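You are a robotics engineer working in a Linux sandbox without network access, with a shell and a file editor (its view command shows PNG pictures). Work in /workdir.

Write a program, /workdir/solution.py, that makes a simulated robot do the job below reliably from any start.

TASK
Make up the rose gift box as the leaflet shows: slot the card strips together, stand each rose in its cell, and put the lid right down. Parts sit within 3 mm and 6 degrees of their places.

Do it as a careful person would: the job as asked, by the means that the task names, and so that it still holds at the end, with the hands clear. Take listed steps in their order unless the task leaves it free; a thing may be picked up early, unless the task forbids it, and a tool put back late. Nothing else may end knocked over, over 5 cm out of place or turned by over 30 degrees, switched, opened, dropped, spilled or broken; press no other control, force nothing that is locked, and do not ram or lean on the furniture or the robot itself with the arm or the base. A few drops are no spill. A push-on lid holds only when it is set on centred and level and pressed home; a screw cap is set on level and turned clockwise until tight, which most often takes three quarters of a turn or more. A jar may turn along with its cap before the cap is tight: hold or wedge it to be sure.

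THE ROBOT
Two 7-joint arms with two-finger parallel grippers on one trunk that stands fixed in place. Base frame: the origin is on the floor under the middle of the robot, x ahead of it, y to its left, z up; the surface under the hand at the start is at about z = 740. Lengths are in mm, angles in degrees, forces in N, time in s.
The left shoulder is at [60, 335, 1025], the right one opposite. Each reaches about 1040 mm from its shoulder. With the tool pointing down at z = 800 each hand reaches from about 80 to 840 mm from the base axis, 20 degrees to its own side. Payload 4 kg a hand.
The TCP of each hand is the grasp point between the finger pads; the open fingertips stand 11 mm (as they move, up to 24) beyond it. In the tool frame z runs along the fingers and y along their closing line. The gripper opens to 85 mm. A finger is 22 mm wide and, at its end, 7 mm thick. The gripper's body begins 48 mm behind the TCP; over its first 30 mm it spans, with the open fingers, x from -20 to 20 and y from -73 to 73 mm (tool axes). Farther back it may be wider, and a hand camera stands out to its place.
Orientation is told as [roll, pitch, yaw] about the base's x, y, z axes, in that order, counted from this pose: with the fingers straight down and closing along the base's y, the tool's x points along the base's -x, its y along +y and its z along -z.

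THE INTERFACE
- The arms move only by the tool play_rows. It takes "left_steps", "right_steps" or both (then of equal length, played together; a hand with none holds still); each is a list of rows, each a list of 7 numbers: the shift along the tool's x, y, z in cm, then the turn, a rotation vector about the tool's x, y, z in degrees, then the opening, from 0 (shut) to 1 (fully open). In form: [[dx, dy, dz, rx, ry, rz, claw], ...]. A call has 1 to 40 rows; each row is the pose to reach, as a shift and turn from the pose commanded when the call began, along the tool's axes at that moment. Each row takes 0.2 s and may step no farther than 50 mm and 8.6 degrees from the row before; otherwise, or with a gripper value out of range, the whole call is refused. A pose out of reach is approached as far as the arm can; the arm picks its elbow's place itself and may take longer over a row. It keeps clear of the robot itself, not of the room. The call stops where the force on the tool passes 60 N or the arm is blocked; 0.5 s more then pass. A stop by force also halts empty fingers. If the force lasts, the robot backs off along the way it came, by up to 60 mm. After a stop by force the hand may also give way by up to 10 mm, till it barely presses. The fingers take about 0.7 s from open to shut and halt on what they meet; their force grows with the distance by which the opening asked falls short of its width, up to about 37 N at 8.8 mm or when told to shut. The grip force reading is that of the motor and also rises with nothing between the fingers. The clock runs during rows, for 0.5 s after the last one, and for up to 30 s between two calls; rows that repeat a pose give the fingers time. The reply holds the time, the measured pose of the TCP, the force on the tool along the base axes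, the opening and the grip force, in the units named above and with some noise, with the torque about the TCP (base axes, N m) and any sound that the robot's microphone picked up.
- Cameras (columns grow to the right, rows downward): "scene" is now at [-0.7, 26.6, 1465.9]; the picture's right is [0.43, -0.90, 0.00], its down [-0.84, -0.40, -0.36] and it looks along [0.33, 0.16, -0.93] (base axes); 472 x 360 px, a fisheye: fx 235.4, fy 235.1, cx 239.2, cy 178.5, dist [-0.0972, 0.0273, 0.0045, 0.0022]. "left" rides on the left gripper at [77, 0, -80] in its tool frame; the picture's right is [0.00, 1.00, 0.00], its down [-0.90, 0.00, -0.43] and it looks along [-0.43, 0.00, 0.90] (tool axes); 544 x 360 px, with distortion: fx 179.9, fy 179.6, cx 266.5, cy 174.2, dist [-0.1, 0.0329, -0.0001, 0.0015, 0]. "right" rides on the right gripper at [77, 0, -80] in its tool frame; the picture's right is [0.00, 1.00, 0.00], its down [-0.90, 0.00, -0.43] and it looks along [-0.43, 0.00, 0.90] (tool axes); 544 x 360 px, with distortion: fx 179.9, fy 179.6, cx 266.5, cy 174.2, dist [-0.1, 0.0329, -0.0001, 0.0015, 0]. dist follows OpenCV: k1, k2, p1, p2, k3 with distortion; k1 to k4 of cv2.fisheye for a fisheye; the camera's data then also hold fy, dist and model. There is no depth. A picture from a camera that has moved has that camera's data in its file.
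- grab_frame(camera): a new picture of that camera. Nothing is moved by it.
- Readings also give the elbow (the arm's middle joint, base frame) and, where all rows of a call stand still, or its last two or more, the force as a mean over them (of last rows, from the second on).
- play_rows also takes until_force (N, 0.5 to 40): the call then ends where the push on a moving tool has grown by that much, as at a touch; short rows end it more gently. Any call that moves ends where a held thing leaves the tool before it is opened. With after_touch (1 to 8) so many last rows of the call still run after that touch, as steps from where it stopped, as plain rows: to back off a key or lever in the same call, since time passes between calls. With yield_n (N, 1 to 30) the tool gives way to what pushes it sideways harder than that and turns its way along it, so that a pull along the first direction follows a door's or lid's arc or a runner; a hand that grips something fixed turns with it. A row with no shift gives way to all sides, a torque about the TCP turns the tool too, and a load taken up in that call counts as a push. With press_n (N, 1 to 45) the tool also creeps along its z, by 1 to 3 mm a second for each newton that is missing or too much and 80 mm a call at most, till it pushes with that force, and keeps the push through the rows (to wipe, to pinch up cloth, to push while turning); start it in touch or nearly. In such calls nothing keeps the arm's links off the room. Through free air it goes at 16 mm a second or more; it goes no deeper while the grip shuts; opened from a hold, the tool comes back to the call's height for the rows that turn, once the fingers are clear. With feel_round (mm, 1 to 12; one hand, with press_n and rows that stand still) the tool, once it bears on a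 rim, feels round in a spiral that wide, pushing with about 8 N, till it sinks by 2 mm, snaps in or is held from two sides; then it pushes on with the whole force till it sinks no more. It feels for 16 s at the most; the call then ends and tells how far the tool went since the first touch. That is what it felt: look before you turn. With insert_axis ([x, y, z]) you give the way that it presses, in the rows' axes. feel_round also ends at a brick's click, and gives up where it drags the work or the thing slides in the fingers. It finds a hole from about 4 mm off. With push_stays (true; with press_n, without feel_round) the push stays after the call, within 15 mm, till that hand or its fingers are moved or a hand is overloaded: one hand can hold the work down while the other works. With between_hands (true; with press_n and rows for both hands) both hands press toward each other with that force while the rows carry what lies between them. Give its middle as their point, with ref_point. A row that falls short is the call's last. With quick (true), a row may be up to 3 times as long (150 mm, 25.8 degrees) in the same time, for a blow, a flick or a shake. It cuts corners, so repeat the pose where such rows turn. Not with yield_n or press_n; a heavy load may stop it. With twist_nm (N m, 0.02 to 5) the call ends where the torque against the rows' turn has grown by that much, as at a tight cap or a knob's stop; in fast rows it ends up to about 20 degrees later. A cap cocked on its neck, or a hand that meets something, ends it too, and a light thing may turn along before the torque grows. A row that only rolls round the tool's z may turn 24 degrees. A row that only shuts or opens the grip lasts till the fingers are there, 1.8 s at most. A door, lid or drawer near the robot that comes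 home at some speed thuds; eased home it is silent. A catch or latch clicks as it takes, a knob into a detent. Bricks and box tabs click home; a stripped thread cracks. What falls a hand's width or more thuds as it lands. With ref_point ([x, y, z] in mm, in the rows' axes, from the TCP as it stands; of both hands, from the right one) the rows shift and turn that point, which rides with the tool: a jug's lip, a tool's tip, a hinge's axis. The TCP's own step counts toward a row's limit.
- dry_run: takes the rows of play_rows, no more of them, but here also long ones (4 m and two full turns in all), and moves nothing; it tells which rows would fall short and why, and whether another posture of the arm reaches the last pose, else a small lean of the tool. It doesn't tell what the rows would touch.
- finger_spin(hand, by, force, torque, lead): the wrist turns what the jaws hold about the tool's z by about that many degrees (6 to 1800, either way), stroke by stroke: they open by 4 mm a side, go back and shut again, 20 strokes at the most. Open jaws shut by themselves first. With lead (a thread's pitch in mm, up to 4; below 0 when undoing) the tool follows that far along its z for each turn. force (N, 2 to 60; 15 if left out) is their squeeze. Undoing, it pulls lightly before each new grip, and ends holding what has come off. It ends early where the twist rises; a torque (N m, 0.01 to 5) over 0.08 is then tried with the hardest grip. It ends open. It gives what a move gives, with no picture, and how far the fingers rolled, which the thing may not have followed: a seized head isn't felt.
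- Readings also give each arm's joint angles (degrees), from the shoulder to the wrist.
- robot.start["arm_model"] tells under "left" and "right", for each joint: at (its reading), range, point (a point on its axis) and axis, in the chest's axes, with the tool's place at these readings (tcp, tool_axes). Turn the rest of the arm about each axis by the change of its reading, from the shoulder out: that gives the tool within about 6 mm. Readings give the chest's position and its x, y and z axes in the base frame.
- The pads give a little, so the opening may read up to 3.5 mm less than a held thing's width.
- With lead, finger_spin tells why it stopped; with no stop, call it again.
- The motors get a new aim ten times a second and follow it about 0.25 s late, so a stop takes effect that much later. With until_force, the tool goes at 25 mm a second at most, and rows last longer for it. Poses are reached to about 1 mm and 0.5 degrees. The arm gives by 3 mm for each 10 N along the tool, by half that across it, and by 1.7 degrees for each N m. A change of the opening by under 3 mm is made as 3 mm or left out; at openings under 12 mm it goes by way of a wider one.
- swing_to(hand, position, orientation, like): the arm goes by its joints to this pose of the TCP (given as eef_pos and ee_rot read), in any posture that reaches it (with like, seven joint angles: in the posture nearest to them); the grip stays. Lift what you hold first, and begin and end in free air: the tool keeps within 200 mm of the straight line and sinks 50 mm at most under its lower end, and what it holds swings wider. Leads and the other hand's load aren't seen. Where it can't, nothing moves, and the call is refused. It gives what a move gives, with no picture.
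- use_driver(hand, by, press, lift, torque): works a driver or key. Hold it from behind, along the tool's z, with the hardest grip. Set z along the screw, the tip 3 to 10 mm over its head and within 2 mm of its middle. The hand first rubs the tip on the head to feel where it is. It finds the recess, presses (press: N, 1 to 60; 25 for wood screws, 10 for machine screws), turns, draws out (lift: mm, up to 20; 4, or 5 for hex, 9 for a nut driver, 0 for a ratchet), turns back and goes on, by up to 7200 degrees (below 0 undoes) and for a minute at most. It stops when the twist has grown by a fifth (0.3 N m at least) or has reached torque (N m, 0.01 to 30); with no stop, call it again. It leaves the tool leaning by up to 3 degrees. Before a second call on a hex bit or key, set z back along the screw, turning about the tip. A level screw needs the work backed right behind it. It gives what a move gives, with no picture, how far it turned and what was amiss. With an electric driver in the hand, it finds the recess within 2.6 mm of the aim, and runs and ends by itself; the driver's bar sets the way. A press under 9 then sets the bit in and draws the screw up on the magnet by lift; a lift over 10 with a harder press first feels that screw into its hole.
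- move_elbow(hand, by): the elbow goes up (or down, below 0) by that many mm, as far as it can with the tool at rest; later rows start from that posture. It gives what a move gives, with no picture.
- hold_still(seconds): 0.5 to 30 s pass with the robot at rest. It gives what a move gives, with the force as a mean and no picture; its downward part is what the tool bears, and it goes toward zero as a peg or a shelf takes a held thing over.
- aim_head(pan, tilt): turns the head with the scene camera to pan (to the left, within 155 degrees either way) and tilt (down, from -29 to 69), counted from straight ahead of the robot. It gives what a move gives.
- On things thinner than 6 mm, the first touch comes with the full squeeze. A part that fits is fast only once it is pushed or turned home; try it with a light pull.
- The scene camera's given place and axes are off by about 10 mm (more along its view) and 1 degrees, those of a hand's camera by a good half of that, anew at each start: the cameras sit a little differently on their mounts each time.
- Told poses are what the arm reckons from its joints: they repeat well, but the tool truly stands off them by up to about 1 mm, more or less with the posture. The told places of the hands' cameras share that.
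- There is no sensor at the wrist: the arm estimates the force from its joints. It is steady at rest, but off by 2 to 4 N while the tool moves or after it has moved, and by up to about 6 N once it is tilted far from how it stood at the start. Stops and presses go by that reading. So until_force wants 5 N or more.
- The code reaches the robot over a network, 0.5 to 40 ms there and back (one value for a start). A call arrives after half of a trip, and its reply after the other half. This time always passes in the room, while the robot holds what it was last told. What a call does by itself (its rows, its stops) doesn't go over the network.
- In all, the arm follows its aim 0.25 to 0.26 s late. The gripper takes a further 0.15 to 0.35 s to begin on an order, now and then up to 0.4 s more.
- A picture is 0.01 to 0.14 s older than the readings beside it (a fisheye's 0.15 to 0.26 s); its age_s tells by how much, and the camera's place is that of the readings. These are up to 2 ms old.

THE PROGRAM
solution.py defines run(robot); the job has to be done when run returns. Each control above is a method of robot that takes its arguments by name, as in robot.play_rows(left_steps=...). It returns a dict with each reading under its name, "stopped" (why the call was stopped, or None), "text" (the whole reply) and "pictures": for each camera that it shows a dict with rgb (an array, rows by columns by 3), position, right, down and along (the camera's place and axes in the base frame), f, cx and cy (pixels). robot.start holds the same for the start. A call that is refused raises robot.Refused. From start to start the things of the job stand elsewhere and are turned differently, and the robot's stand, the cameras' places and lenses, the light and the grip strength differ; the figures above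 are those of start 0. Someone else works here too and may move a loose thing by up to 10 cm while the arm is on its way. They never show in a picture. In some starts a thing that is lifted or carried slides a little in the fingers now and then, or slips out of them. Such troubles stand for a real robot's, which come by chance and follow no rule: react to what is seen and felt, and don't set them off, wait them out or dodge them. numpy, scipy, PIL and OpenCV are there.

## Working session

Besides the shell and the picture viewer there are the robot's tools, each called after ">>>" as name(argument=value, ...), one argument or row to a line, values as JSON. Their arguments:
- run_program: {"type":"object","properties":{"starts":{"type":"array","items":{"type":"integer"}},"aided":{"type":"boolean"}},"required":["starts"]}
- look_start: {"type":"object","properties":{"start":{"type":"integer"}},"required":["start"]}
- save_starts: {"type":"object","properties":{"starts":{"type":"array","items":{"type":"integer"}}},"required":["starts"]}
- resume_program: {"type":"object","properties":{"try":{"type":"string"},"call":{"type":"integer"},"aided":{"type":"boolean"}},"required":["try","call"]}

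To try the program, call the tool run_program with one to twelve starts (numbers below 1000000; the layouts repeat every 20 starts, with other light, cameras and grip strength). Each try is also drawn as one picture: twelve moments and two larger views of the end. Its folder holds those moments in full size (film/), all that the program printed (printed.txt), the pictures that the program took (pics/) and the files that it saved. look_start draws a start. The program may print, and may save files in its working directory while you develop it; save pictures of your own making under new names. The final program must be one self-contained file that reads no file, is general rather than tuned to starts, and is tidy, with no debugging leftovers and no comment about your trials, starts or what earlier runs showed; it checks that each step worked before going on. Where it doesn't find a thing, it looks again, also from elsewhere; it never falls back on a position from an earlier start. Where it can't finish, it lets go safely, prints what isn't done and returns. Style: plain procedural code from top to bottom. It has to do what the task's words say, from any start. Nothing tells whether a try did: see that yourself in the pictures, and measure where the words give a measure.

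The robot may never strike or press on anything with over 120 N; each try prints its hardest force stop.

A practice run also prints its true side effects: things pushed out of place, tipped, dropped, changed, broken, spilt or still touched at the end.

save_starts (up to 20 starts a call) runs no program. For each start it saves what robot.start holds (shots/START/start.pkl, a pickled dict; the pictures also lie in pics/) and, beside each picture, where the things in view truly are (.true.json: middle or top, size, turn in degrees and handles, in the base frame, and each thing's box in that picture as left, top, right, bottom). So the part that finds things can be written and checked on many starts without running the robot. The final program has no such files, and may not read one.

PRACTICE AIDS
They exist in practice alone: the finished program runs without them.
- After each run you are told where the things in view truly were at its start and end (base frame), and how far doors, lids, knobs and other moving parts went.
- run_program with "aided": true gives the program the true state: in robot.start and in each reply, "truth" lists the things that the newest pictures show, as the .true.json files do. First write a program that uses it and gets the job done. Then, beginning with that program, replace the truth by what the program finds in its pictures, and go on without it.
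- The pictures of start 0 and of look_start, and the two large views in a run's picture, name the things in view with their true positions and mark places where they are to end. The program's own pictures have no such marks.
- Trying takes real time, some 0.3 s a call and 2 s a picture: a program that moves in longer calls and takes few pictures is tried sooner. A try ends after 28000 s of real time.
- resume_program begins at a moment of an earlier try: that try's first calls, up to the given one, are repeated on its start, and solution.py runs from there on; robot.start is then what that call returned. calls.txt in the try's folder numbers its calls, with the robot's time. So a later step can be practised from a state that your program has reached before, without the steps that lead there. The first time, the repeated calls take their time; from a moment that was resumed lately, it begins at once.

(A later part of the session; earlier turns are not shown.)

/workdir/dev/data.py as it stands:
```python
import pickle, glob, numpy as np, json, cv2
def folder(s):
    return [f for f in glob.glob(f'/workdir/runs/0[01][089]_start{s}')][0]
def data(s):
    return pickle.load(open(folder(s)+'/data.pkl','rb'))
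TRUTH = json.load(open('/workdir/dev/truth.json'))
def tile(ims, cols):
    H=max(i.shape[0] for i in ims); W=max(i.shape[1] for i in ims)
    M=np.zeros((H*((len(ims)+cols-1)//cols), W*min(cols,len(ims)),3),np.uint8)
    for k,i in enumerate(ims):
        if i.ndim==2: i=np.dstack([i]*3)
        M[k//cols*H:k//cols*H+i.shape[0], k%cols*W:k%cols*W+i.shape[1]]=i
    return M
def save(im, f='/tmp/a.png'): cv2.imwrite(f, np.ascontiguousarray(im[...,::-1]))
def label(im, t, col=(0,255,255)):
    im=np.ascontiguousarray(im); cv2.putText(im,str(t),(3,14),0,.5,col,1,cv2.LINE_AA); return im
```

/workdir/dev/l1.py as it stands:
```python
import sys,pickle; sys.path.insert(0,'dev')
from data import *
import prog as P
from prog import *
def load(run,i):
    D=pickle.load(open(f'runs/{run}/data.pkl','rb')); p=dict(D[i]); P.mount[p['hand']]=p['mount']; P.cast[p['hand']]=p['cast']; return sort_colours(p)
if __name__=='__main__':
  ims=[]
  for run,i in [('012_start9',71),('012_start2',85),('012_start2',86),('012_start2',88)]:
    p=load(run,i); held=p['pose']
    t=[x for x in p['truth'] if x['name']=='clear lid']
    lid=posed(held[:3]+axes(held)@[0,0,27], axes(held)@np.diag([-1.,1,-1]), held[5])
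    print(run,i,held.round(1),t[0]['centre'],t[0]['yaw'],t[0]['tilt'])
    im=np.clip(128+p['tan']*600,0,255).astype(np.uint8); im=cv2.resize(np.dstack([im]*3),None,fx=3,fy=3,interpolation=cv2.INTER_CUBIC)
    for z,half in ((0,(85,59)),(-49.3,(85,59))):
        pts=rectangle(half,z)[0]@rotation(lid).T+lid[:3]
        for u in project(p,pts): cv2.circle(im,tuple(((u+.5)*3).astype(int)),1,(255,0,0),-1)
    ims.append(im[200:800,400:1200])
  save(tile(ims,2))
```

>>> run_program(
  starts=[1,2,5,6,7,9],
  aided=true,
)

```text
start 1: the program ran to its end; ended at 1418 s after 927 calls; force stops 0; side effects: none; picture: runs/018_start1/film.png
truly, at the start (base frame, mm): gift tray middle [648.0, 108.0, 755.0], turned 61.0 degrees; long card strip middle [566.0, 391.0, 757.0], turned -94.0 degrees; short card strip middle [527.0, 394.0, 757.0], turned -94.0 degrees; short card strip middle [487.0, 396.0, 757.0], turned -94.0 degrees; rolled rose middle [830.0, -67.0, 763.0], turned -62.0 degrees; rolled rose middle [586.0, -77.0, 774.0], turned 54.0 degrees; rolled rose middle [666.0, -180.0, 774.0], turned -88.0 degrees; rolled rose middle [553.0, -297.0, 774.0], turned 21.0 degrees; rolled rose middle [664.0, -363.0, 760.0], turned 110.0 degrees; rolled rose middle [581.0, -206.0, 774.0], turned -53.0 degrees; clear lid middle [710.0, 358.0, 789.0], turned 16.0 degrees; gift rose board middle [616.0, -182.0, 747.0], turned -88.0 degrees; card strip board middle [596.0, 389.0, 747.0], turned -94.0 degrees
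truly, at the end (base frame, mm): gift tray middle [690.0, 77.0, 755.0], turned 52.0 degrees; long card strip middle [690.0, 78.0, 757.0], turned -128.0 degrees; short card strip middle [682.0, 108.0, 745.0], turned -127.0 degrees; short card strip middle [486.0, 396.0, 757.0], turned -94.0 degrees; rolled rose middle [830.0, -67.0, 763.0], turned -62.0 degrees; rolled rose middle [586.0, -77.0, 774.0], turned 54.0 degrees; rolled rose middle [666.0, -180.0, 774.0], turned -88.0 degrees; rolled rose middle [553.0, -297.0, 774.0], turned 21.0 degrees; rolled rose middle [664.0, -363.0, 760.0], turned 110.0 degrees; rolled rose middle [581.0, -206.0, 774.0], turned -53.0 degrees; clear lid middle [709.0, 358.0, 789.0], turned 16.0 degrees; card strip board middle [596.0, 389.0, 747.0], turned -94.0 degrees; satin petal box middle [510.0, -605.0, 755.0], turned -91.0 degrees; gift box leaflet middle [989.0, 77.0, 873.0], turned -79.0 degrees; gift rose board middle [616.0, -182.0, 747.0], turned -88.0 degrees; hair clip box middle [610.0, -605.0, 756.0], turned -90.0 degrees
slotting a card strip: DROP k1 [45, -2, 783] t0
slotting a card strip: DROP k1 [19, 14, 745] t90
slotting a card strip: it has slipped out of the hand
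slotting a card strip: it has slipped out of the hand
not done: slotting a card strip has failed

start 2: the program ran to its end; ended at 1458 s after 1127 calls; force stops 0; side effects: none; picture: runs/018_start2/film.png
truly, at the start (base frame, mm): gift tray middle [570.0, 1.0, 755.0], turned -176.0 degrees; long card strip middle [478.0, 252.0, 757.0], turned -90.0 degrees; short card strip middle [438.0, 252.0, 757.0], turned -90.0 degrees; short card strip middle [398.0, 252.0, 757.0], turned -90.0 degrees; rolled rose middle [632.0, -140.0, 760.0], turned 99.0 degrees; rolled rose middle [530.0, -245.0, 774.0], turned -7.0 degrees; rolled rose middle [551.0, -339.0, 774.0], turned -13.0 degrees; rolled rose middle [442.0, -477.0, 760.0], turned -58.0 degrees; rolled rose middle [646.0, -449.0, 760.0], turned 55.0 degrees; rolled rose middle [477.0, -301.0, 774.0], turned -103.0 degrees; clear lid middle [654.0, 191.0, 785.0], turned 97.0 degrees; card strip board middle [508.0, 252.0, 747.0], turned -90.0 degrees; gift rose board middle [525.0, -312.0, 747.0], turned -103.0 degrees; gift box leaflet middle [862.0, -2.0, 873.0], turned -82.0 degrees
truly, at the end (base frame, mm): gift tray middle [569.0, 1.0, 755.0], turned -176.0 degrees; long card strip middle [569.0, 0.0, 757.0], turned -176.0 degrees; short card strip middle [338.0, 322.0, 744.0], turned 1.0 degrees; short card strip middle [543.0, -2.0, 757.0], turned -86.0 degrees; rolled rose middle [632.0, -140.0, 760.0], turned 99.0 degrees; rolled rose middle [530.0, -245.0, 774.0], turned -7.0 degrees; rolled rose middle [551.0, -339.0, 774.0], turned -13.0 degrees; rolled rose middle [442.0, -477.0, 760.0], turned -58.0 degrees; rolled rose middle [646.0, -449.0, 760.0], turned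 55.0 degrees; rolled rose middle [477.0, -301.0, 774.0], turned -103.0 degrees; clear lid middle [660.0, 186.0, 784.0], turned 95.0 degrees; card strip board middle [508.0, 252.0, 747.0], turned -90.0 degrees; gift rose board middle [525.0, -312.0, 747.0], turned -103.0 degrees; satin petal box middle [410.0, -705.0, 755.0], turned -91.0 degrees; hair clip box middle [510.0, -705.0, 756.0], turned -90.0 degrees
slotting a card strip: DROP k1 [-6, -14, 762] t99
slotting a card strip: DROP k0 [-8, -32, 783] t0
slotting a card strip: DROP k2 [20, 53, 771] t87
not done: slotting a card strip has failed

start 5: the program ran to its end; ended at 522 s after 372 calls; force stops 0; side effects: none; picture: runs/018_start5/film.png
truly, at the start (base frame, mm): gift tray middle [485.0, -56.0, 755.0], turned -179.0 degrees; long card strip middle [375.0, 234.0, 757.0], turned -82.0 degrees; short card strip middle [335.0, 228.0, 757.0], turned -82.0 degrees; short card strip middle [295.0, 222.0, 757.0], turned -82.0 degrees; rolled rose middle [463.0, -134.0, 761.0], turned 158.0 degrees; rolled rose middle [347.0, -147.0, 760.0], turned -69.0 degrees; rolled rose middle [483.0, -355.0, 774.0], turned 110.0 degrees; rolled rose middle [374.0, -412.0, 774.0], turned 52.0 degrees; rolled rose middle [560.0, -448.0, 760.0], turned -172.0 degrees; rolled rose middle [390.0, -333.0, 774.0], turned -83.0 degrees; clear lid middle [534.0, 208.0, 789.0], turned 160.0 degrees; gift rose board middle [440.0, -327.0, 747.0], turned -83.0 degrees; card strip board middle [404.0, 238.0, 747.0], turned -82.0 degrees; gift box leaflet middle [758.0, -41.0, 873.0], turned -91.0 degrees
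truly, at the end (base frame, mm): gift tray middle [484.0, -56.0, 755.0], turned -179.0 degrees; long card strip middle [483.0, -56.0, 757.0], turned -179.0 degrees; short card strip middle [509.0, -56.0, 757.0], turned -89.0 degrees; short card strip middle [457.0, -57.0, 757.0], turned -89.0 degrees; rolled rose middle [463.0, -134.0, 760.0], turned 158.0 degrees; rolled rose middle [347.0, -147.0, 760.0], turned -69.0 degrees; rolled rose middle [483.0, -355.0, 774.0], turned 110.0 degrees; rolled rose middle [374.0, -412.0, 774.0], turned 52.0 degrees; rolled rose middle [560.0, -448.0, 760.0], turned -172.0 degrees; rolled rose middle [390.0, -333.0, 774.0], turned -83.0 degrees; clear lid middle [532.0, 207.0, 789.0], turned 160.0 degrees; gift rose board middle [440.0, -327.0, 747.0], turned -83.0 degrees; card strip board middle [403.0, 238.0, 747.0], turned -82.0 degrees; hair clip box middle [410.0, -705.0, 756.0], turned -90.0 degrees; satin petal box middle [310.0, -705.0, 755.0], turned -91.0 degrees; shipping label middle [515.0, -750.0, 815.0], turned -90.0 degrees
slotting a card strip: DROP k2 [-67, 190, 755] t90
slotting a card strip: DROP k0 [-21, -39, 777] t81
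slotting a card strip: DROP k2 [-42, 81, 760] t76

start 6: the program ran to its end; ended at 614 s after 459 calls; force stops 0; side effects: none; picture: runs/018_start6/film.png
truly, at the start (base frame, mm): gift tray middle [472.0, 60.0, 755.0], turned -116.0 degrees; long card strip middle [391.0, 334.0, 757.0], turned -80.0 degrees; short card strip middle [352.0, 327.0, 757.0], turned -80.0 degrees; short card strip middle [312.0, 321.0, 757.0], turned -80.0 degrees; rolled rose middle [528.0, -153.0, 774.0], turned -127.0 degrees; rolled rose middle [379.0, -171.0, 774.0], turned 39.0 degrees; rolled rose middle [469.0, -286.0, 774.0], turned 76.0 degrees; rolled rose middle [340.0, -432.0, 760.0], turned -45.0 degrees; rolled rose middle [523.0, -423.0, 760.0], turned -143.0 degrees; rolled rose middle [378.0, -239.0, 774.0], turned -107.0 degrees; clear lid middle [521.0, 375.0, 789.0], turned 67.0 degrees; gift rose board middle [405.0, -250.0, 747.0], turned -89.0 degrees; card strip board middle [421.0, 339.0, 747.0], turned -80.0 degrees; gift box leaflet middle [757.0, 8.0, 873.0], turned -86.0 degrees
truly, at the end (base frame, mm): gift tray middle [469.0, 57.0, 755.0], turned -104.0 degrees; long card strip middle [284.0, 424.0, 767.0], turned -7.0 degrees; short card strip middle [310.0, 421.0, 767.0], turned 97.0 degrees; short card strip middle [285.0, 410.0, 767.0], turned -7.0 degrees; rolled rose middle [528.0, -153.0, 774.0], turned -127.0 degrees; rolled rose middle [379.0, -171.0, 774.0], turned 39.0 degrees; rolled rose middle [469.0, -286.0, 774.0], turned 76.0 degrees; rolled rose middle [340.0, -432.0, 760.0], turned -45.0 degrees; rolled rose middle [523.0, -423.0, 760.0], turned -143.0 degrees; rolled rose middle [378.0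, -239.0, 774.0], turned -107.0 degrees; clear lid middle [521.0, 375.0, 789.0], turned 67.0 degrees; card strip board middle [421.0, 339.0, 747.0], turned -80.0 degrees; gift rose board middle [405.0, -250.0, 747.0], turned -89.0 degrees; hair clip box middle [410.0, -655.0, 756.0], turned -90.0 degrees; satin petal box middle [310.0, -655.0, 755.0], turned -91.0 degrees; shipping label middle [515.0, -700.0, 815.0], turned -90.0 degrees
slotting a card strip: DROP k2 [59, 76, 761] t68
slotting a card strip: DROP k2 [91, 105, 761] t11
slotting a card strip: DROP k1 [-13, 17, 766] t86
solution.py:609: RuntimeWarning: invalid value encountered in cast
  cv2.fillConvexPoly(mask, project(pic, strip_corners(seat(slot), slot[0])).round().astype(np.int32), 1)
not done: slotting a card strip has failed

start 7: the program ran to its end; ended at 477 s after 339 calls; force stops 0; side effects: none; picture: runs/018_start7/film.png
truly, at the start (base frame, mm): gift tray middle [607.0, 109.0, 755.0], turned 101.0 degrees; long card strip middle [522.0, 369.0, 757.0], turned -88.0 degrees; short card strip middle [482.0, 367.0, 757.0], turned -88.0 degrees; short card strip middle [442.0, 366.0, 757.0], turned -88.0 degrees; rolled rose middle [593.0, -77.0, 761.0], turned -70.0 degrees; rolled rose middle [489.0, -148.0, 774.0], turned 150.0 degrees; rolled rose middle [619.0, -254.0, 774.0], turned -61.0 degrees; rolled rose middle [487.0, -358.0, 760.0], turned -78.0 degrees; rolled rose middle [687.0, -313.0, 774.0], turned 72.0 degrees; rolled rose middle [568.0, -186.0, 774.0], turned 176.0 degrees; clear lid middle [697.0, 331.0, 786.0], turned -65.0 degrees; card strip board middle [552.0, 370.0, 747.0], turned -88.0 degrees; gift rose board middle [580.0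, -210.0, 747.0], turned -90.0 degrees; gift box leaflet middle [903.0, 135.0, 873.0], turned -87.0 degrees
truly, at the end (base frame, mm): gift tray middle [608.0, 108.0, 755.0], turned 102.0 degrees; long card strip middle [609.0, 108.0, 757.0], turned -78.0 degrees; short card strip middle [603.0, 133.0, 757.0], turned 12.0 degrees; short card strip middle [614.0, 83.0, 757.0], turned -169.0 degrees; rolled rose middle [593.0, -77.0, 761.0], turned -70.0 degrees; rolled rose middle [489.0, -148.0, 774.0], turned 150.0 degrees; rolled rose middle [619.0, -254.0, 774.0], turned -61.0 degrees; rolled rose middle [487.0, -358.0, 760.0], turned -78.0 degrees; rolled rose middle [687.0, -313.0, 774.0], turned 72.0 degrees; rolled rose middle [568.0, -186.0, 774.0], turned 176.0 degrees; clear lid middle [697.0, 331.0, 786.0], turned -65.0 degrees; card strip board middle [552.0, 370.0, 747.0], turned -88.0 degrees; satin petal box middle [460.0, -605.0, 755.0], turned -91.0 degrees; gift rose board middle [580.0, -210.0, 747.0], turned -90.0 degrees; hair clip box middle [560.0, -605.0, 756.0], turned -90.0 degrees; shipping label middle [665.0, -650.0, 815.0], turned -90.0 degrees
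slotting a card strip: DROP k2 [-129, -28, 777] t7
slotting a card strip: DROP k1 [10, -12, 771] t90
slotting a card strip: DROP k0 [-7, -45, 771] t90

start 9: the program ran to its end; ended at 794 s after 618 calls; force stops 0; side effects: gift long on the floor; picture: runs/018_start9/film.png
truly, at the start (base frame, mm): gift tray middle [635.0, -11.0, 755.0], turned -81.0 degrees; long card strip middle [587.0, 281.0, 757.0], turned -85.0 degrees; short card strip middle [548.0, 277.0, 757.0], turned -85.0 degrees; short card strip middle [508.0, 273.0, 757.0], turned -85.0 degrees; rolled rose middle [641.0, -227.0, 774.0], turned -2.0 degrees; rolled rose middle [543.0, -186.0, 760.0], turned -72.0 degrees; rolled rose middle [675.0, -309.0, 774.0], turned -85.0 degrees; rolled rose middle [589.0, -412.0, 774.0], turned 13.0 degrees; rolled rose middle [682.0, -385.0, 774.0], turned -85.0 degrees; rolled rose middle [576.0, -318.0, 774.0], turned -85.0 degrees; clear lid middle [688.0, 358.0, 789.0], turned 123.0 degrees; card strip board middle [617.0, 283.0, 747.0], turned -85.0 degrees; gift rose board middle [626.0, -313.0, 747.0], turned -85.0 degrees
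truly, at the end (base frame, mm): gift tray middle [631.0, -10.0, 755.0], turned -80.0 degrees; long card strip middle [326.0, 383.0, 1.0], turned 169.0 degrees; short card strip middle [626.0, 15.0, 759.0], turned -170.0 degrees; short card strip middle [638.0, 14.0, 745.0], turned -81.0 degrees; rolled rose middle [641.0, -227.0, 774.0], turned -2.0 degrees; rolled rose middle [543.0, -186.0, 760.0], turned -72.0 degrees; rolled rose middle [675.0, -309.0, 774.0], turned -85.0 degrees; rolled rose middle [589.0, -412.0, 774.0], turned 13.0 degrees; rolled rose middle [682.0, -385.0, 774.0], turned -85.0 degrees; rolled rose middle [576.0, -318.0, 774.0], turned -85.0 degrees; clear lid middle [687.0, 357.0, 789.0], turned 123.0 degrees; card strip board middle [616.0, 283.0, 747.0], turned -85.0 degrees; gift rose board middle [626.0, -313.0, 747.0], turned -85.0 degrees; gift box leaflet middle [943.0, -27.0, 873.0], turned -74.0 degrees; satin petal box middle [510.0, -705.0, 755.0], turned -91.0 degrees
slotting a card strip: DROP k2 [-86, -7, 769] t87
slotting a card strip: DROP k0 [-25, 1, 757] t0
not done: slotting a card strip has failed
```

```bash
cd /workdir && cat > dev/hl.sh <<'E'
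grep -v "^      [0-9]\|^    pic\|track_tray\|spot_tray\|fit_tray\|strip_end" runs/$1/log.txt | sed 's/^ *//; s/ -> /:/; s/, /,/g; s/_strip//' | cut -c1-${2:-90} | tr '\n' '|' | sed 's/==/\n==/g'
E
sh dev/hl.sh 018_start9 | cut -c1-1500; echo; sh dev/hl.sh 018_start6 | cut -c1-900
```

```text
== calibrate left t 7.0 calls 2|
== slot 0 0 t 42.1 calls 22|spot_board:[618.0,284.0,6.0]|spot:[586.0,285.0,96.0]|fit:[585.7,280.9,768.9,-0.9,-0.3,95.4]|sits:False|take:8|
== slot 1 0 t 79.2 calls 50|fit:[614.9,25.5,787.1,-87.8,19.6,106.9]|sits:False|pinch:[0,1.0]|stand_up:[489.8,356.0,6.0]|fit:None|
== slot 2 0 t 142.9 calls 92|fit:None|spot_board:[616.0,284.0,6.0]|spot:[506.5,276.2,96.0]|fit:[508.0,246.2,768.4,-0.6,-0.5,95.2]|sits:False|take:8|insert:True|fit:[633.4,-11.9,775.5,-0.3,-15.1,98.7]|sits:False|take:8|insert:True|fit:[633.8,-12.4,770.0,-0.2,-0.8,98.7]|sits:True|sits:True|
== slot 0 1 t 244.9 calls 178|spot_board:[616.0,284.0,5.0]|spot:[545.5,279.9,96.0]|fit:[544.8,277.5,769.0,-0.7,-0.4,95.1]|sits:False|take:32|
== slot 1 1 t 286.1 calls 207|fit:[600.7,16.9,796.0,-1.0,0.2,7.9]|sits:False|take:32|insert:True|fit:[631.1,16.1,782.6,-0.5,-0.4,9.2]|sits:False|take:32|insert:True|fit:[628.0,15.8,782.9,-0.7,-0.1,8.6]|sits:False|take:32|insert:False|rest:[514.0,360.4,185.0]|fit:[513.2,360.2,780.3,1.0,-0.8,185.2]|sits:False|take:32|insert:True|fit:[628.3,16.7,782.9,-1.0,-0.3,9.3]|sits:False|take:32|insert:True|fit:[627.3,15.9,782.4,-0.6,-0.3,9.1]|sits:False|
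== slot 2 1 t 491.1 calls 365|fit:[627.6,15.9,782.5,-0.8,-0.4,9.2]|sits:False|take:32|insert:True|fit:[627.8,16.2,782.9,-0.7,-0.3,9.5]|sits:False|take:32|insert:True|fit:[627.8,16.3,782.9,-0.6,-0.5,9.3]|sits:False|take:32|insert:True|fit:[627.9,15.6,782.6,-0.8,-0.5,9.6]|sits:False|take:32|insert:True|fit:[629.5,17.6,784.7,-1.5,10.9,8.3]|sits:False|take:32|insert:True|fit:None|
== slot 3 1 t 679.1 calls 518|fit:None|spot_board:[616.0,284.0,5.0]|spot:[629.5,16.8,9.0]|fit:None|
== slot 4 1 t 716.6 calls 549|fit:[624.9,15.6,772.3,-0.6,-2.8,9.7]|sits:False|take:32|insert:True|fit:None|
== slot 5 1 t 766.2 calls 590|fit:None|spot_board:[616.0,284.0,5.0]|spot:[641.5,8.0,99.0]|fit:None|end {'left': [4.2,-2.8,-4.1,-0.6,0.5,0.4],'right': [0.0,0.0,0.0,0.0,0.0,0.0]} {'tray': [62|


== calibrate left t 6.2 calls 2|
== slot 0 0 t 38.5 calls 22|spot_board:[422.0,338.0,10.0]|spot:[392.5,332.5,99.0]|fit:[391.6,333.8,769.4,-0.9,-0.1,99.7]|sits:False|take:8|
== slot 1 0 t 74.2 calls 50|fit:None|spot_board:[424.0,338.0,9.0]|spot:[440.5,132.9,87.0]|fit:[441.8,146.0,765.4,68.5,10.8,88.3]|sits:False|pinch:[0,-1.0]|rest:[316.9,407.1,189.0]|stand_up:[316.9,407.1,189.0]|fit:[315.2,406.0,780.2,0.6,-0.3,189.2]|sits:False|take:8|insert:True|fit:[473.8,57.0,770.9,-0.3,-0.1,64.0]|sits:True|sits:True|
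== slot 0 1 t 201.3 calls 144|spot_board:[422.0,338.0,10.0]|spot:[352.0,329.9,99.0]|fit:[352.1,327.0,769.5,-1.4,-0.4,99.7]|sits:False|take:32|
== slot 1 1 t 236.2 calls 172|fit:None|spot_board:[422.0,338.0,10.0]|spot:[419.5,185.6,111.0]|fit:[419.2,182.0,775.3,-5.8,-9.5,111.4]|sits:False|take:32|insert:True|fit:[462.1,33.3,770.6,-0.3,-0.3,154.0]|sits:True|sits:True|
== slot 0 2 t 308.3 calls 231|spot_board:[422.0,338.0,9.0]|spot:[313.0,321.5,99.0]|fit:[312.8,320.2,769.3,-1.0,-0.3,99.6]|sits:False|take:32|
== slot 1 2 t 345.8 calls 260|fit:None|spot_board:[422.0,338.0,10.0]|spot:[449.5,54.5,75.0]|fit:[440.9,55.5,767.6,-86.3,24.0,75.6]|sits:False|pinch:[29.0,1.0]|stand_up:[289.1,400.9,10.0]|fit:None|
== slot 2 2 t 474.9 calls 339|fit:None|spot_board:[422.0,338.0,9.0]|spot:[304.0,414.5,9.0]|fit:None|
== slot 3 2 t 513.6 calls 370|fit:None|spot_board:[422.0,338.0,9.0]|spot:[269.5,419.2,156.0]|fit:None|
== slot 4 2 t 548.6 calls 400|fit:None|spot_board:[424.0,338.0,9.0]|spot:[304.0,414.5,0.0]|fit:None|
== slot 5 2 t 585.9 calls 431|fit:None|spot_board:[422.0,338.0,9.0]|spot:[302.5,416.2,3.0]|fit:None|end {'left': [6.6,1.9,-2.9,0.0,-0.3,-0.7],'right': [0.0,0.0,0.0,0.0,0.0,0.0]} {'tray': [46|
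```

```bash
cd /workdir && awk '/== slot_strip 1 0/{f=1} /== slot_strip 2 0/{f=0} f' runs/018_start9/log.txt | sed -n '/sits/,$p' | cut -c1-200 | sed 's/MISS J.*force on the tool.*as m[a-z]*/TOUCH/; s/F \[[^]]*\]//' | head -28; echo;  awk '/== slot_strip 1 2/{f=1} /== slot_strip 2 2/{f=0} f' runs/018_start6/log.txt | sed -n '/sits/,/stand_up/p' | sed 's/MISS J.*force on the tool.*as m[a-z]*/TOUCH/; s/F \[[^]]*\]//' | cut -c1-170 | tail -24
```

```text
   sits -> False
      62 l [621.3, 48.9, 850.0, 0.0, 19.6, 106.9] e [-0.0, 0.2, -0.1, -0.1, -0.2, 0.0]  w 34.7 
      63 l [621.3, 48.9, 845.0, 0.0, 19.6, 106.9] e [0.1, -0.1, -0.3, -0.1, -0.2, 0.0]  w 34.7 
      64 l [624.7, 37.7, 812.0, 0.0, 19.6, 106.9] e [-0.3, -0.1, -0.2, 0.0, -0.3, 0.0]  w 34.3 
      65 l [625.7, 34.5, 802.6, 0.0, 19.6, 106.9] e [0.4, 0.4, -0.7, -0.1, -0.2, 0.0]  w 34.3 
      66 l [625.7, 34.5, 802.6, 0.0, 19.6, 106.9] e [0.4, 0.6, 0.5, -0.1, -0.2, 0.0]  w 25.8  H:gift tra[28, 5, 61] y172 t0
      67 l [625.7, 34.5, 847.6, 0.0, 19.6, 106.9] e [-0.1, 0.1, 0.8, -0.1, -0.2, 0.0]  w 25.8 
   pinch_strip -> [0, 1.0]
      68 l [625.7, 34.5, 880.0, 0.0, 19.6, 106.9] e [0.5, 0.2, 0.1, -0.1, -0.2, 0.0]  w 25.8 
      69 l [489.8, 356.0, 880.0, 0.0, 0.0, 186.0] e [0.1, 0.1, -0.3, 0.2, -0.1, 0.0]  w 25.8 
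      70 l [489.8, 356.0, 811.0, 0.0, 0.0, 186.0] e [-0.3, 0.0, 0.0, 0.1, -0.1, -0.1]  w 25.8 
      71 l [489.8, 356.0, 776.0, 0.0, 0.0, 186.0] e [0.1, -0.2, 2.2, 0.0, 0.0, -0.1]  w 25.8 
      72 l [489.8, 356.0, 776.0, 0.0, 0.0, 186.0] e [0.0, -0.2, 2.3, 0.1, -0.1, -0.1]  w 34.7  heard: thud, thud
      73 l [489.8, 356.0, 811.0, 0.0, 0.0, 186.0] e [-0.1, 0.8, 0.3, 0.1, 0.0, -0.1]  w 34.7 
      74 l [489.8, 356.0, 850.0, 0.0, 0.0, 186.0] e [0.2, -0.3, -0.1, 0.1, 0.0, -0.1]  w 18.0 
      75 l [463.4, 300.5, 850.0, -55.0, 0.0, 186.0] e [0.1, 0.3, -0.4, 0.0, -0.2, 0.2]  w 18.0 
      76 l [463.4, 300.5, 792.2, -55.0, 0.0, 186.0] e [0.7, 0.8, 0.6, 0.0, -0.1, 0.2]  w 18.0 
      77 l [460.0, 333.1, 769.3, -55.0, 0.0, 186.0] e [0.4, 0.6, 0.0, 0.0, -0.1, 0.2]  w 18.0 
      78 l [460.0, 333.1, 769.3, -55.0, 0.0, 186.0] e [0.3, 0.1, 0.2, 0.0, -0.1, 0.2]  w 0.0 
      79 l [460.0, 333.1, 769.3, -55.0, 0.0, 186.0] e [0.2, 0.1, 0.2, 0.0, -0.1, 0.2]  w 18.0 
      80 l [463.4, 300.5, 792.2, -55.0, 0.0, 186.0] e [0.6, -0.0, 0.2, 0.1, -0.1, 0.1]  w 18.0 
   stand_up -> [489.8, 356.0, 6.0]
      81 l [463.4, 300.5, 880.0, -55.0, 0.0, 186.0] e [0.6, 0.2, 0.5, 0.1, -0.1, 0.2]  w 18.0 
      82 l [430.5, 470.4, 880.0, 0.0, 0.0, 186.0] e [0.5, 0.2, 0.6, 0.0, 0.1, -0.1]  w 84.7 
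    pic 22 call 83
      84 l [438.3, 395.8, 880.0, 0.0, 0.0, 186.0] e [-0.3, -0.0, 0.2, -0.2, 0.1, -0.1]  w 84.7 
    pic 23 call 85
      86 l [447.7, 306.3, 880.0, 0.0, 0.0, 186.0] e [-0.3, -0.5, 0.0, -0.1, 0.0, -0.1]  w 84.7 

      305 l [459.7, 76.3, 823.4, 0.0, -24.0, 255.6] e [0.3, 0.7, -0.4, 0.6, 0.2, -0.2]  w 35.3 
      306 l [459.7, 76.3, 850.0, 0.0, -24.0, 255.6] e [0.7, 0.5, -0.7, 0.5, 0.2, -0.2]  w 35.3 
      308 l [466.2, 102.0, 850.0, 0.0, 24.0, 75.6] e [0.8, 0.7, 0.1, -0.5, -0.3, -0.0]  w 35.3 
      309 l [466.2, 102.0, 811.6, 0.0, 24.0, 75.6] e [0.6, 0.8, -0.4, -0.4, -0.3, 0.1]  w 35.3 
      310 l [462.7, 88.2, 779.7, 0.0, 24.0, 75.6] e [0.9, 0.7, -0.2, -0.4, -0.3, 0.1]  w 35.3 
      311 l [461.7, 84.3, 770.5, 0.0, 24.0, 75.6] e [1.7, 0.5, -0.1, -0.4, -0.3, 0.1]  w 35.3 
      312 l [461.7, 84.3, 770.5, 0.0, 24.0, 75.6] e [1.6, 0.5, 0.1, -0.5, -0.3, -0.1]  w 28.4  H:gift tra[17, -12, 25] y180 t0
      313 l [461.7, 84.3, 815.5, 0.0, 24.0, 75.6] e [0.9, 0.9, -0.0, -0.5, -0.3, -0.2]  w 28.4  H:gift tra[-1, -13, 66] y181 t0
   pinch_strip -> [29.0, 1.0]
      314 l [461.7, 84.3, 880.0, 0.0, 24.0, 75.6] e [0.7, 0.5, -0.1, -0.5, -0.3, -0.2]  w 28.4  H:long car[19, -12, 23] y181 t0
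      315 l [260.5, 395.8, 880.0, 0.5, -4.0, 190.0] e [0.1, 0.7, 0.1, -0.2, 0.6, 0.2]  w 28.4  H:long car[18, -13, 23] y180 t27
      316 l [260.5, 395.8, 811.0, 0.5, -4.0, 190.0] e [0.7, 0.8, -0.3, -0.3, 0.6, 0.0]  w 28.4  H:long car[18, -13, 19] y180 t18
      317 l [260.5, 395.8, 776.0, 0.0, 0.0, 190.0] e [2.9, 1.7, 15.0, 0.1, -1.5, -0.1]  w 28.4 MISS J [-68, 62, -86, 145, 75, 65, -82]  H:long car[17, -13, 15] y180 t5
      318 l [260.5, 395.8, 776.0, 0.0, 0.0, 190.0] e [2.8, 1.6, 13.0, 0.1, -1.4, 0.0]  w 28.4 MISS J [-67, 63, -86, 145, 75, 66, -83]  H:long car[18, -13, 15] y180 t5
      319 l [263.3, 397.4, 789.0, 0.1, -1.4, 190.0] e [0.7, -0.1, 0.0, 0.0, 0.0, 0.0]  w 34.6 
      320 l [264.1, 397.6, 824.0, 0.2, -2.1, 190.0] e [0.4, -0.1, -0.4, -0.1, -0.2, -0.1]  w 34.6 
      321 l [264.1, 397.6, 850.0, 0.2, -2.1, 190.0] e [0.7, 0.2, -0.3, 0.0, -0.2, -0.1]  w 18.2 
      322 l [266.7, 343.7, 850.0, -55.0, 0.0, 190.0] e [0.7, 0.1, -0.1, -0.2, -0.1, -0.1]  w 18.2 
      323 l [266.7, 343.7, 792.2, -55.0, 0.0, 190.0] e [0.8, -0.2, -0.4, -0.1, -0.2, 0.1]  w 18.2 
      324 l [261.0, 376.0, 769.3, -55.0, 0.0, 190.0] e [0.5, 0.2, 0.1, 0.0, -0.2, 0.1]  w 18.2 
      325 l [261.0, 376.0, 769.3, -55.0, 0.0, 190.0] e [0.2, -0.2, 0.0, 0.0, -0.2, 0.1]  w 0.0 
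      326 l [261.0, 376.0, 769.3, -55.0, 0.0, 190.0] e [0.2, -0.2, 0.0, 0.0, -0.2, 0.1]  w 18.2 
      327 l [266.7, 343.7, 792.2, -55.0, 0.0, 190.0] e [0.1, -0.3, 0.2, 0.0, -0.2, 0.1]  w 18.2 
   stand_up -> [289.1, 400.9, 10.0]
```

```bash
cd /workdir && sh dev/hl.sh 018_start1 | sed 's/sits:False|//g' | cut -c1-620 | tail -8; echo; sh dev/hl.sh 018_start2 | sed 's/sits:False|//g' | cut -c1-520 | tail -6
```

```text
== slot 0 0 t 39.9 calls 22|spot_board:[598.0,388.0,-4.0]|spot:[566.5,392.3,84.0]|fit:[565.6,389.2,769.6,-1.4,-0.1,85.8]|take:8|
== slot 1 0 t 78.5 calls 51|fit:[675.5,140.6,795.8,0.5,0.1,120.2]|take:8|insert:True|fit:[648.8,114.9,784.3,-1.2,-10.0,60.8]|take:8|insert:True|fit:[646.6,109.8,771.0,-0.8,-0.2,60.4]|sits:True|sits:True|
== slot 0 1 t 164.3 calls 121|spot_board:[596.0,388.0,-4.0]|spot:[527.5,395.9,87.0]|fit:[525.6,395.1,769.7,-1.7,-0.1,85.7]|take:32|
== slot 1 1 t 204.3 calls 150|fit:[645.3,131.2,758.6,-55.5,9.3,238.0]|HITCH 167 l [628.4,140.3,810.8,-30.0,-9.3,58.0] [628.9,140.2,811.5,-30.1,-9.2,58.0] w 24.8|
== slot 2 1 t 235.4 calls 170|fit:[668.6,111.2,750.4,-60.4,2.6,228.6]|HITCH 187 l [655.6,124.1,808.8,-29.8,-0.2,48.9] [654.5,124.5,774.7,-29.5,0.0,48.8] w 23.2 |
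== slot 3 1 t 271.5 calls 190|fit:None|spot_board:[596.0,388.0,-4.0]|spot:[680.5,93.5,60.0]|fit:[693.8,92.7,739.0,114.3,0.2,52.3]|pinch:None|stand_up:None|draw_free:[682.1,101.8,52.3]|fit:[696.5,90.7,740.3,102.5,0.4,52.5]|pinch:None|stand_up:None|draw_free:[681.7,102.1,52.5]|fit:[692.8,96.1,746.8,87.4,0.6,53.2]|pinch:None|stand_up:None|draw_free:[682.4,103.8,53.2]|fit:None|
== slot 4 1 t 555.2 calls 368|fit:None|spot_board:[596.0,388.0,-4.0]|spot:[676.0,99.6,54.0]|fit:[692.0,96.4,746.8,88.5,1.4,53.0]|pinch:None|stand_up:None|draw_free:[676.8,107.8,53.0]|fit:[691.7,96.7,745.9,90.2,0.9,52.8]|pinch:None|stand_up:None|draw_free:[676.5,108.2,52.8]|fit:[691.8,97.7,746.5,89.0,1.0,52.5]|pinch:None|stand_up:None|draw_free:[676.7,109.2,52.5]|fit:[692.3,98.7,746.4,89.8,1.2,52.2]|pinch:None|stand_up:None|draw_free:[677.3,110.3,52.2]|fit:[690.4,100.2,746.7,90.2,0.4,52.2]|pinch:None|stand_up:None|draw_free:[677.8,110.0,52.2]|fit:[689.6,100.8,746.7,89.8,0.5,52.1]|
== slot 5 1 t 993.3 calls 649|fit:None|spot_board:[596.0,390.0,-4.0]|spot:[671.5,104.2,51.0]|fit:[689.8,101.1,746.6,90.1,1.0,52.1]|pinch:None|stand_up:None|draw_free:[679.5,109.1,52.1]|fit:[688.4,102.3,746.9,89.0,0.4,52.4]|pinch:None|stand_up:None|draw_free:[680.5,108.4,52.4]|fit:[688.9,102.1,746.8,88.6,0.5,52.4]|pinch:None|stand_up:None|draw_free:[678.6,110.0,52.4]|fit:[689.2,101.4,747.0,88.5,0.6,52.3]|pinch:None|stand_up:None|draw_free:[678.9,109.4,52.3]|fit:[690.1,100.7,746.7,88.4,0.5,52.4]|pinch:None|stand_up:None|draw_free:[679.8,108.6,52.4]|fit:[691.7,101.2,746.7,88.1,0.6,52.3]|end {'left': [5.1,-3.1,-8.7,-

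== slot 0 2 t 296.7 calls 215|spot_board:[510.0,250.0,0.0]|spot:[439.0,250.8,90.0]|fit:[438.2,252.5,769.1,-1.1,-0.4,89.6]|take:32|
== slot 1 2 t 335.7 calls 243|fit:[606.2,34.4,765.1,85.1,-16.8,108.1]|pinch:[0,-1.0]|stand_up:[390.0,335.0,0.0]|fit:[359.9,333.2,747.9,96.3,15.6,187.5]|pinch:None|stand_up:None|draw_free:[364.3,296.5,187.5]|fit:[357.5,332.0,751.4,85.8,17.3,189.0]|pinch:None|stand_up:None|draw_free:[363.5,295.5,189.0]|fit:[356.2,330.7,749.7,89.4,16.9,189.3]|pinch:None|stand_up:None|draw_free:[362.2,294.2,189.3]|fit:[354.3,330.3,749.9,85.7,17.5,191.5]|pinch:None|stand_up:None|draw_free:[362.0,294.1,191.5]|fit:[353.6,330.3,749.1,88.9,
== slot 2 2 t 560.7 calls 406|fit:None|spot_board:[510.0,250.0,0.0]|spot:[364.0,311.2,27.0]|fit:[353.7,330.1,747.2,94.1,16.0,192.1]|pinch:None|stand_up:None|draw_free:[361.2,293.9,192.1]|fit:[352.0,329.8,748.7,87.8,16.9,193.6]|pinch:None|stand_up:None|draw_free:[349.5,340.6,193.6]|fit:[351.2,329.0,742.8,98.2,13.9,190.7]|pinch:None|stand_up:None|draw_free:[348.7,339.8,190.7]|fit:[350.0,329.9,745.2,96.3,13.9,189.4]|pinch:None|stand_up:None|draw_free:[347.8,340.8,189.4]|fit:[349.5,329.9,746.1,94.1,14.7,189.4]|pinch:No
== slot 3 2 t 794.6 calls 587|fit:None|spot_board:[510.0,250.0,0.0]|spot:[358.0,312.7,21.0]|fit:[350.1,329.7,746.2,94.2,15.9,190.9]|pinch:None|stand_up:None|draw_free:[347.8,340.5,190.9]|fit:[349.6,329.6,745.4,95.3,14.0,189.3]|pinch:None|stand_up:None|draw_free:[347.6,340.4,189.3]|fit:[349.6,329.5,744.3,95.0,13.1,188.6]|pinch:None|stand_up:None|draw_free:[347.7,340.3,188.6]|fit:[347.8,330.0,743.6,94.0,14.1,186.8]|pinch:None|stand_up:None|draw_free:[346.3,340.9,186.8]|fit:[346.9,330.5,743.1,95.1,14.2,186.4]|pinch:No
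== slot 4 2 t 1030.4 calls 768|fit:None|spot_board:[510.0,252.0,0.0]|spot:[352.0,314.2,15.0]|fit:[345.6,332.4,744.8,93.3,16.3,186.2]|pinch:None|stand_up:None|draw_free:[344.2,343.3,186.2]|fit:[343.1,333.2,742.5,94.6,14.4,183.7]|pinch:None|stand_up:None|draw_free:[342.1,344.3,183.7]|fit:[340.4,333.3,740.3,95.2,14.8,182.2]|pinch:None|stand_up:None|draw_free:[340.6,320.3,182.2]|fit:[340.9,334.4,743.8,94.1,16.0,183.2]|pinch:None|stand_up:None|draw_free:[340.0,345.4,183.2]|fit:[337.4,334.1,740.1,96.5,15.3,180.9]|pinch:N
== slot 5 2 t 1253.6 calls 949|fit:None|spot_board:[510.0,250.0,0.0]|spot:[347.5,311.1,15.0]|fit:[338.1,334.3,743.3,93.7,16.0,182.0]|pinch:None|stand_up:None|draw_free:[338.3,321.3,182.0]|fit:[337.8,334.7,742.7,94.5,16.0,181.6]|pinch:None|stand_up:None|draw_free:[337.9,321.7,181.6]|fit:[337.7,334.8,742.4,94.1,16.2,181.5]|pinch:None|stand_up:None|draw_free:[337.8,321.8,181.5]|fit:[337.6,334.7,742.8,93.7,16.0,181.5]|pinch:None|stand_up:None|draw_free:[337.7,321.8,181.5]|fit:[337.8,334.7,742.6,94.2,15.9,181.4]|pinch:N
```

```bash
cd /workdir && cat > dev/sec.sh <<'E'
# usage: sec.sh run from_call to_call
awk -v a=$2 -v b=$3 '{ if ($1 ~ /^[0-9]+$/) c=$1; if ($1=="HITCH") c=$2; if (c>=a && c<=b) print }' runs/$1/log.txt | grep -v "track_tray\|spot_tray" | sed 's/MISS J.*force on the tool.*as m[a-z]*/TOUCH/; s/ F \[[^]]*\]//; s/^ *//; s/, /,/g; s/e \[\(-\?[01]\.[0-9],\)\{5\}-\?[01]\.[0-9]\]//' | cut -c1-${4:-170}
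E
sh dev/sec.sh 018_start2 254 296 | grep -v "w 8[45]" | head -42; python3 - <<'E'
import sys; sys.path.insert(0,'dev')
from l1 import *
ims=[]
for run,calls in (('018_start2',(247,249,278,282,296)),('018_start1',(154,156,174,176,214))):
    D=pickle.load(open(f'runs/{run}/data.pkl','rb'))
    for c in calls:
        p=min(D,key=lambda p:abs(p['call']-c)); ims.append(label(p['rgb'][:260,120:420].copy(),p['call']))
save(tile(ims,5))
E
```

```text
255 l [599.4,13.7,850.0,0.0,-16.8,108.1]  w 35.3 
256 l [599.4,13.7,823.4,0.0,-16.8,108.1]  w 35.3 
257 l [596.2,23.3,789.9,0.0,-16.8,108.1]  w 35.3 
258 l [595.4,26.0,780.3,0.0,-16.8,108.1]  w 35.3 
259 l [595.4,26.0,780.3,0.0,-16.8,108.1]  w 25.9  H:gift tra[23,33,20] y76 t0
260 l [595.4,26.0,825.3,0.0,-16.8,108.1]  w 25.9  H:short ca[-26,0,17] y180 t86
pinch_strip -> [0,-1.0]
261 l [595.4,26.0,880.0,0.0,-16.8,108.1]  w 25.9  H:short ca[-26,0,18] y180 t86
262 l [390.0,335.0,880.0,0.0,0.0,180.0]  w 25.9  H:short ca[-26,-1,17] y180 t86
263 l [390.0,335.0,811.0,0.0,0.0,180.0]  w 25.9  H:short ca[-27,-1,17] y180 t86
264 l [390.0,335.0,776.0,0.0,0.0,180.0] e [0.2,0.2,2.3,0.0,-0.1,0.0] w 25.9 TOUCH H:short ca[-26,0,17] y180 t86
265 l [390.0,335.0,776.0,0.0,0.0,180.0] e [0.4,0.2,2.2,0.0,0.1,0.0] w 25.9  H:short ca[-26,0,17] y180 t86
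266 l [390.0,335.0,776.0,0.0,0.0,180.0] e [0.3,0.1,2.3,0.0,-0.1,0.0] w 34.7 
267 l [390.0,335.0,811.0,0.0,0.0,180.0]  w 34.7 
268 l [390.0,335.0,850.0,0.0,0.0,180.0]  w 18.0 
269 l [358.0,387.4,850.0,55.0,0.0,180.0]  w 18.0 
270 l [358.0,387.4,792.2,55.0,0.0,180.0]  w 18.0 
271 l [358.0,354.7,769.3,55.0,0.0,180.0]  w 18.0 
272 l [358.0,354.7,769.3,55.0,0.0,180.0]  w 0.0 
273 l [358.0,354.7,769.3,55.0,0.0,180.0]  w 18.0 
274 l [358.0,387.4,792.2,55.0,0.0,180.0]  w 18.0 
stand_up -> [390.0,335.0,0.0]
275 l [358.0,387.4,880.0,55.0,0.0,180.0]  w 18.0 
pic 76 call 277
pic 77 call 279
pic 78 call 281
pic 79 call 283
fit_strip -> [359.9,333.2,747.9,96.3,15.6,187.5]
sits -> False
284 l [344.7,318.1,850.0,-1.1,10.0,187.2]  w 35.3 
285 l [344.7,318.1,809.0,-1.1,10.0,187.2]  w 35.3 
286 l [354.0,319.4,775.3,0.0,15.6,187.5] e [-2.3,-0.7,14.7,-0.4,-2.6,-0.1] w 35.3 MISS J [-43,66,-86,145,92,73,-111] 
287 l [354.0,319.4,775.3,0.0,15.6,187.5] e [0.5,-1.2,11.4,-0.4,-2.6,-0.1] w 35.3 MISS J [-43,67,-86,145,92,74,-111] 
288 l [356.7,319.7,765.7,0.0,15.6,187.5] e [0.1,-1.3,15.4,-0.4,-2.1,-0.1] w 35.3 MISS J [-42,69,-86,145,94,76,-112] 
289 l [356.7,319.7,765.7,0.0,15.6,187.5] e [3.2,-0.8,10.8,-0.4,-2.1,-0.1] w 35.3 MISS J [-42,71,-86,145,95,77,-112] 
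290 l [344.7,318.1,809.0,-1.1,10.0,187.2]  w 35.3 
291 l [344.7,318.1,850.0,-1.1,10.0,187.2]  w 35.3 
292 l [317.0,314.5,850.0,-2.3,4.8,187.1]  w 35.3 
293 l [317.0,314.5,801.2,-2.3,4.8,187.1]  w 35.3 
294 l [326.3,315.7,767.5,0.0,15.6,187.5] e [-4.0,-0.8,24.1,-1.9,-8.0,-0.3] w 35.3 MISS J [-41,63,-86,145,84,70,-109] 
295 l [326.3,315.7,767.5,0.0,15.6,187.5] e [-2.2,-0.7,22.8,-1.8,-7.5,-0.3] w 35.3 MISS J [-41,64,-86,145,85,71,-110] 
296 l [329.0,316.1,757.9,0.0,15.6,187.5] e [-1.3,-1.9,29.4,-1.8,-7.0,-0.3] w 35.3 MISS J [-41,65,-86,145,86,72,-111] 
```

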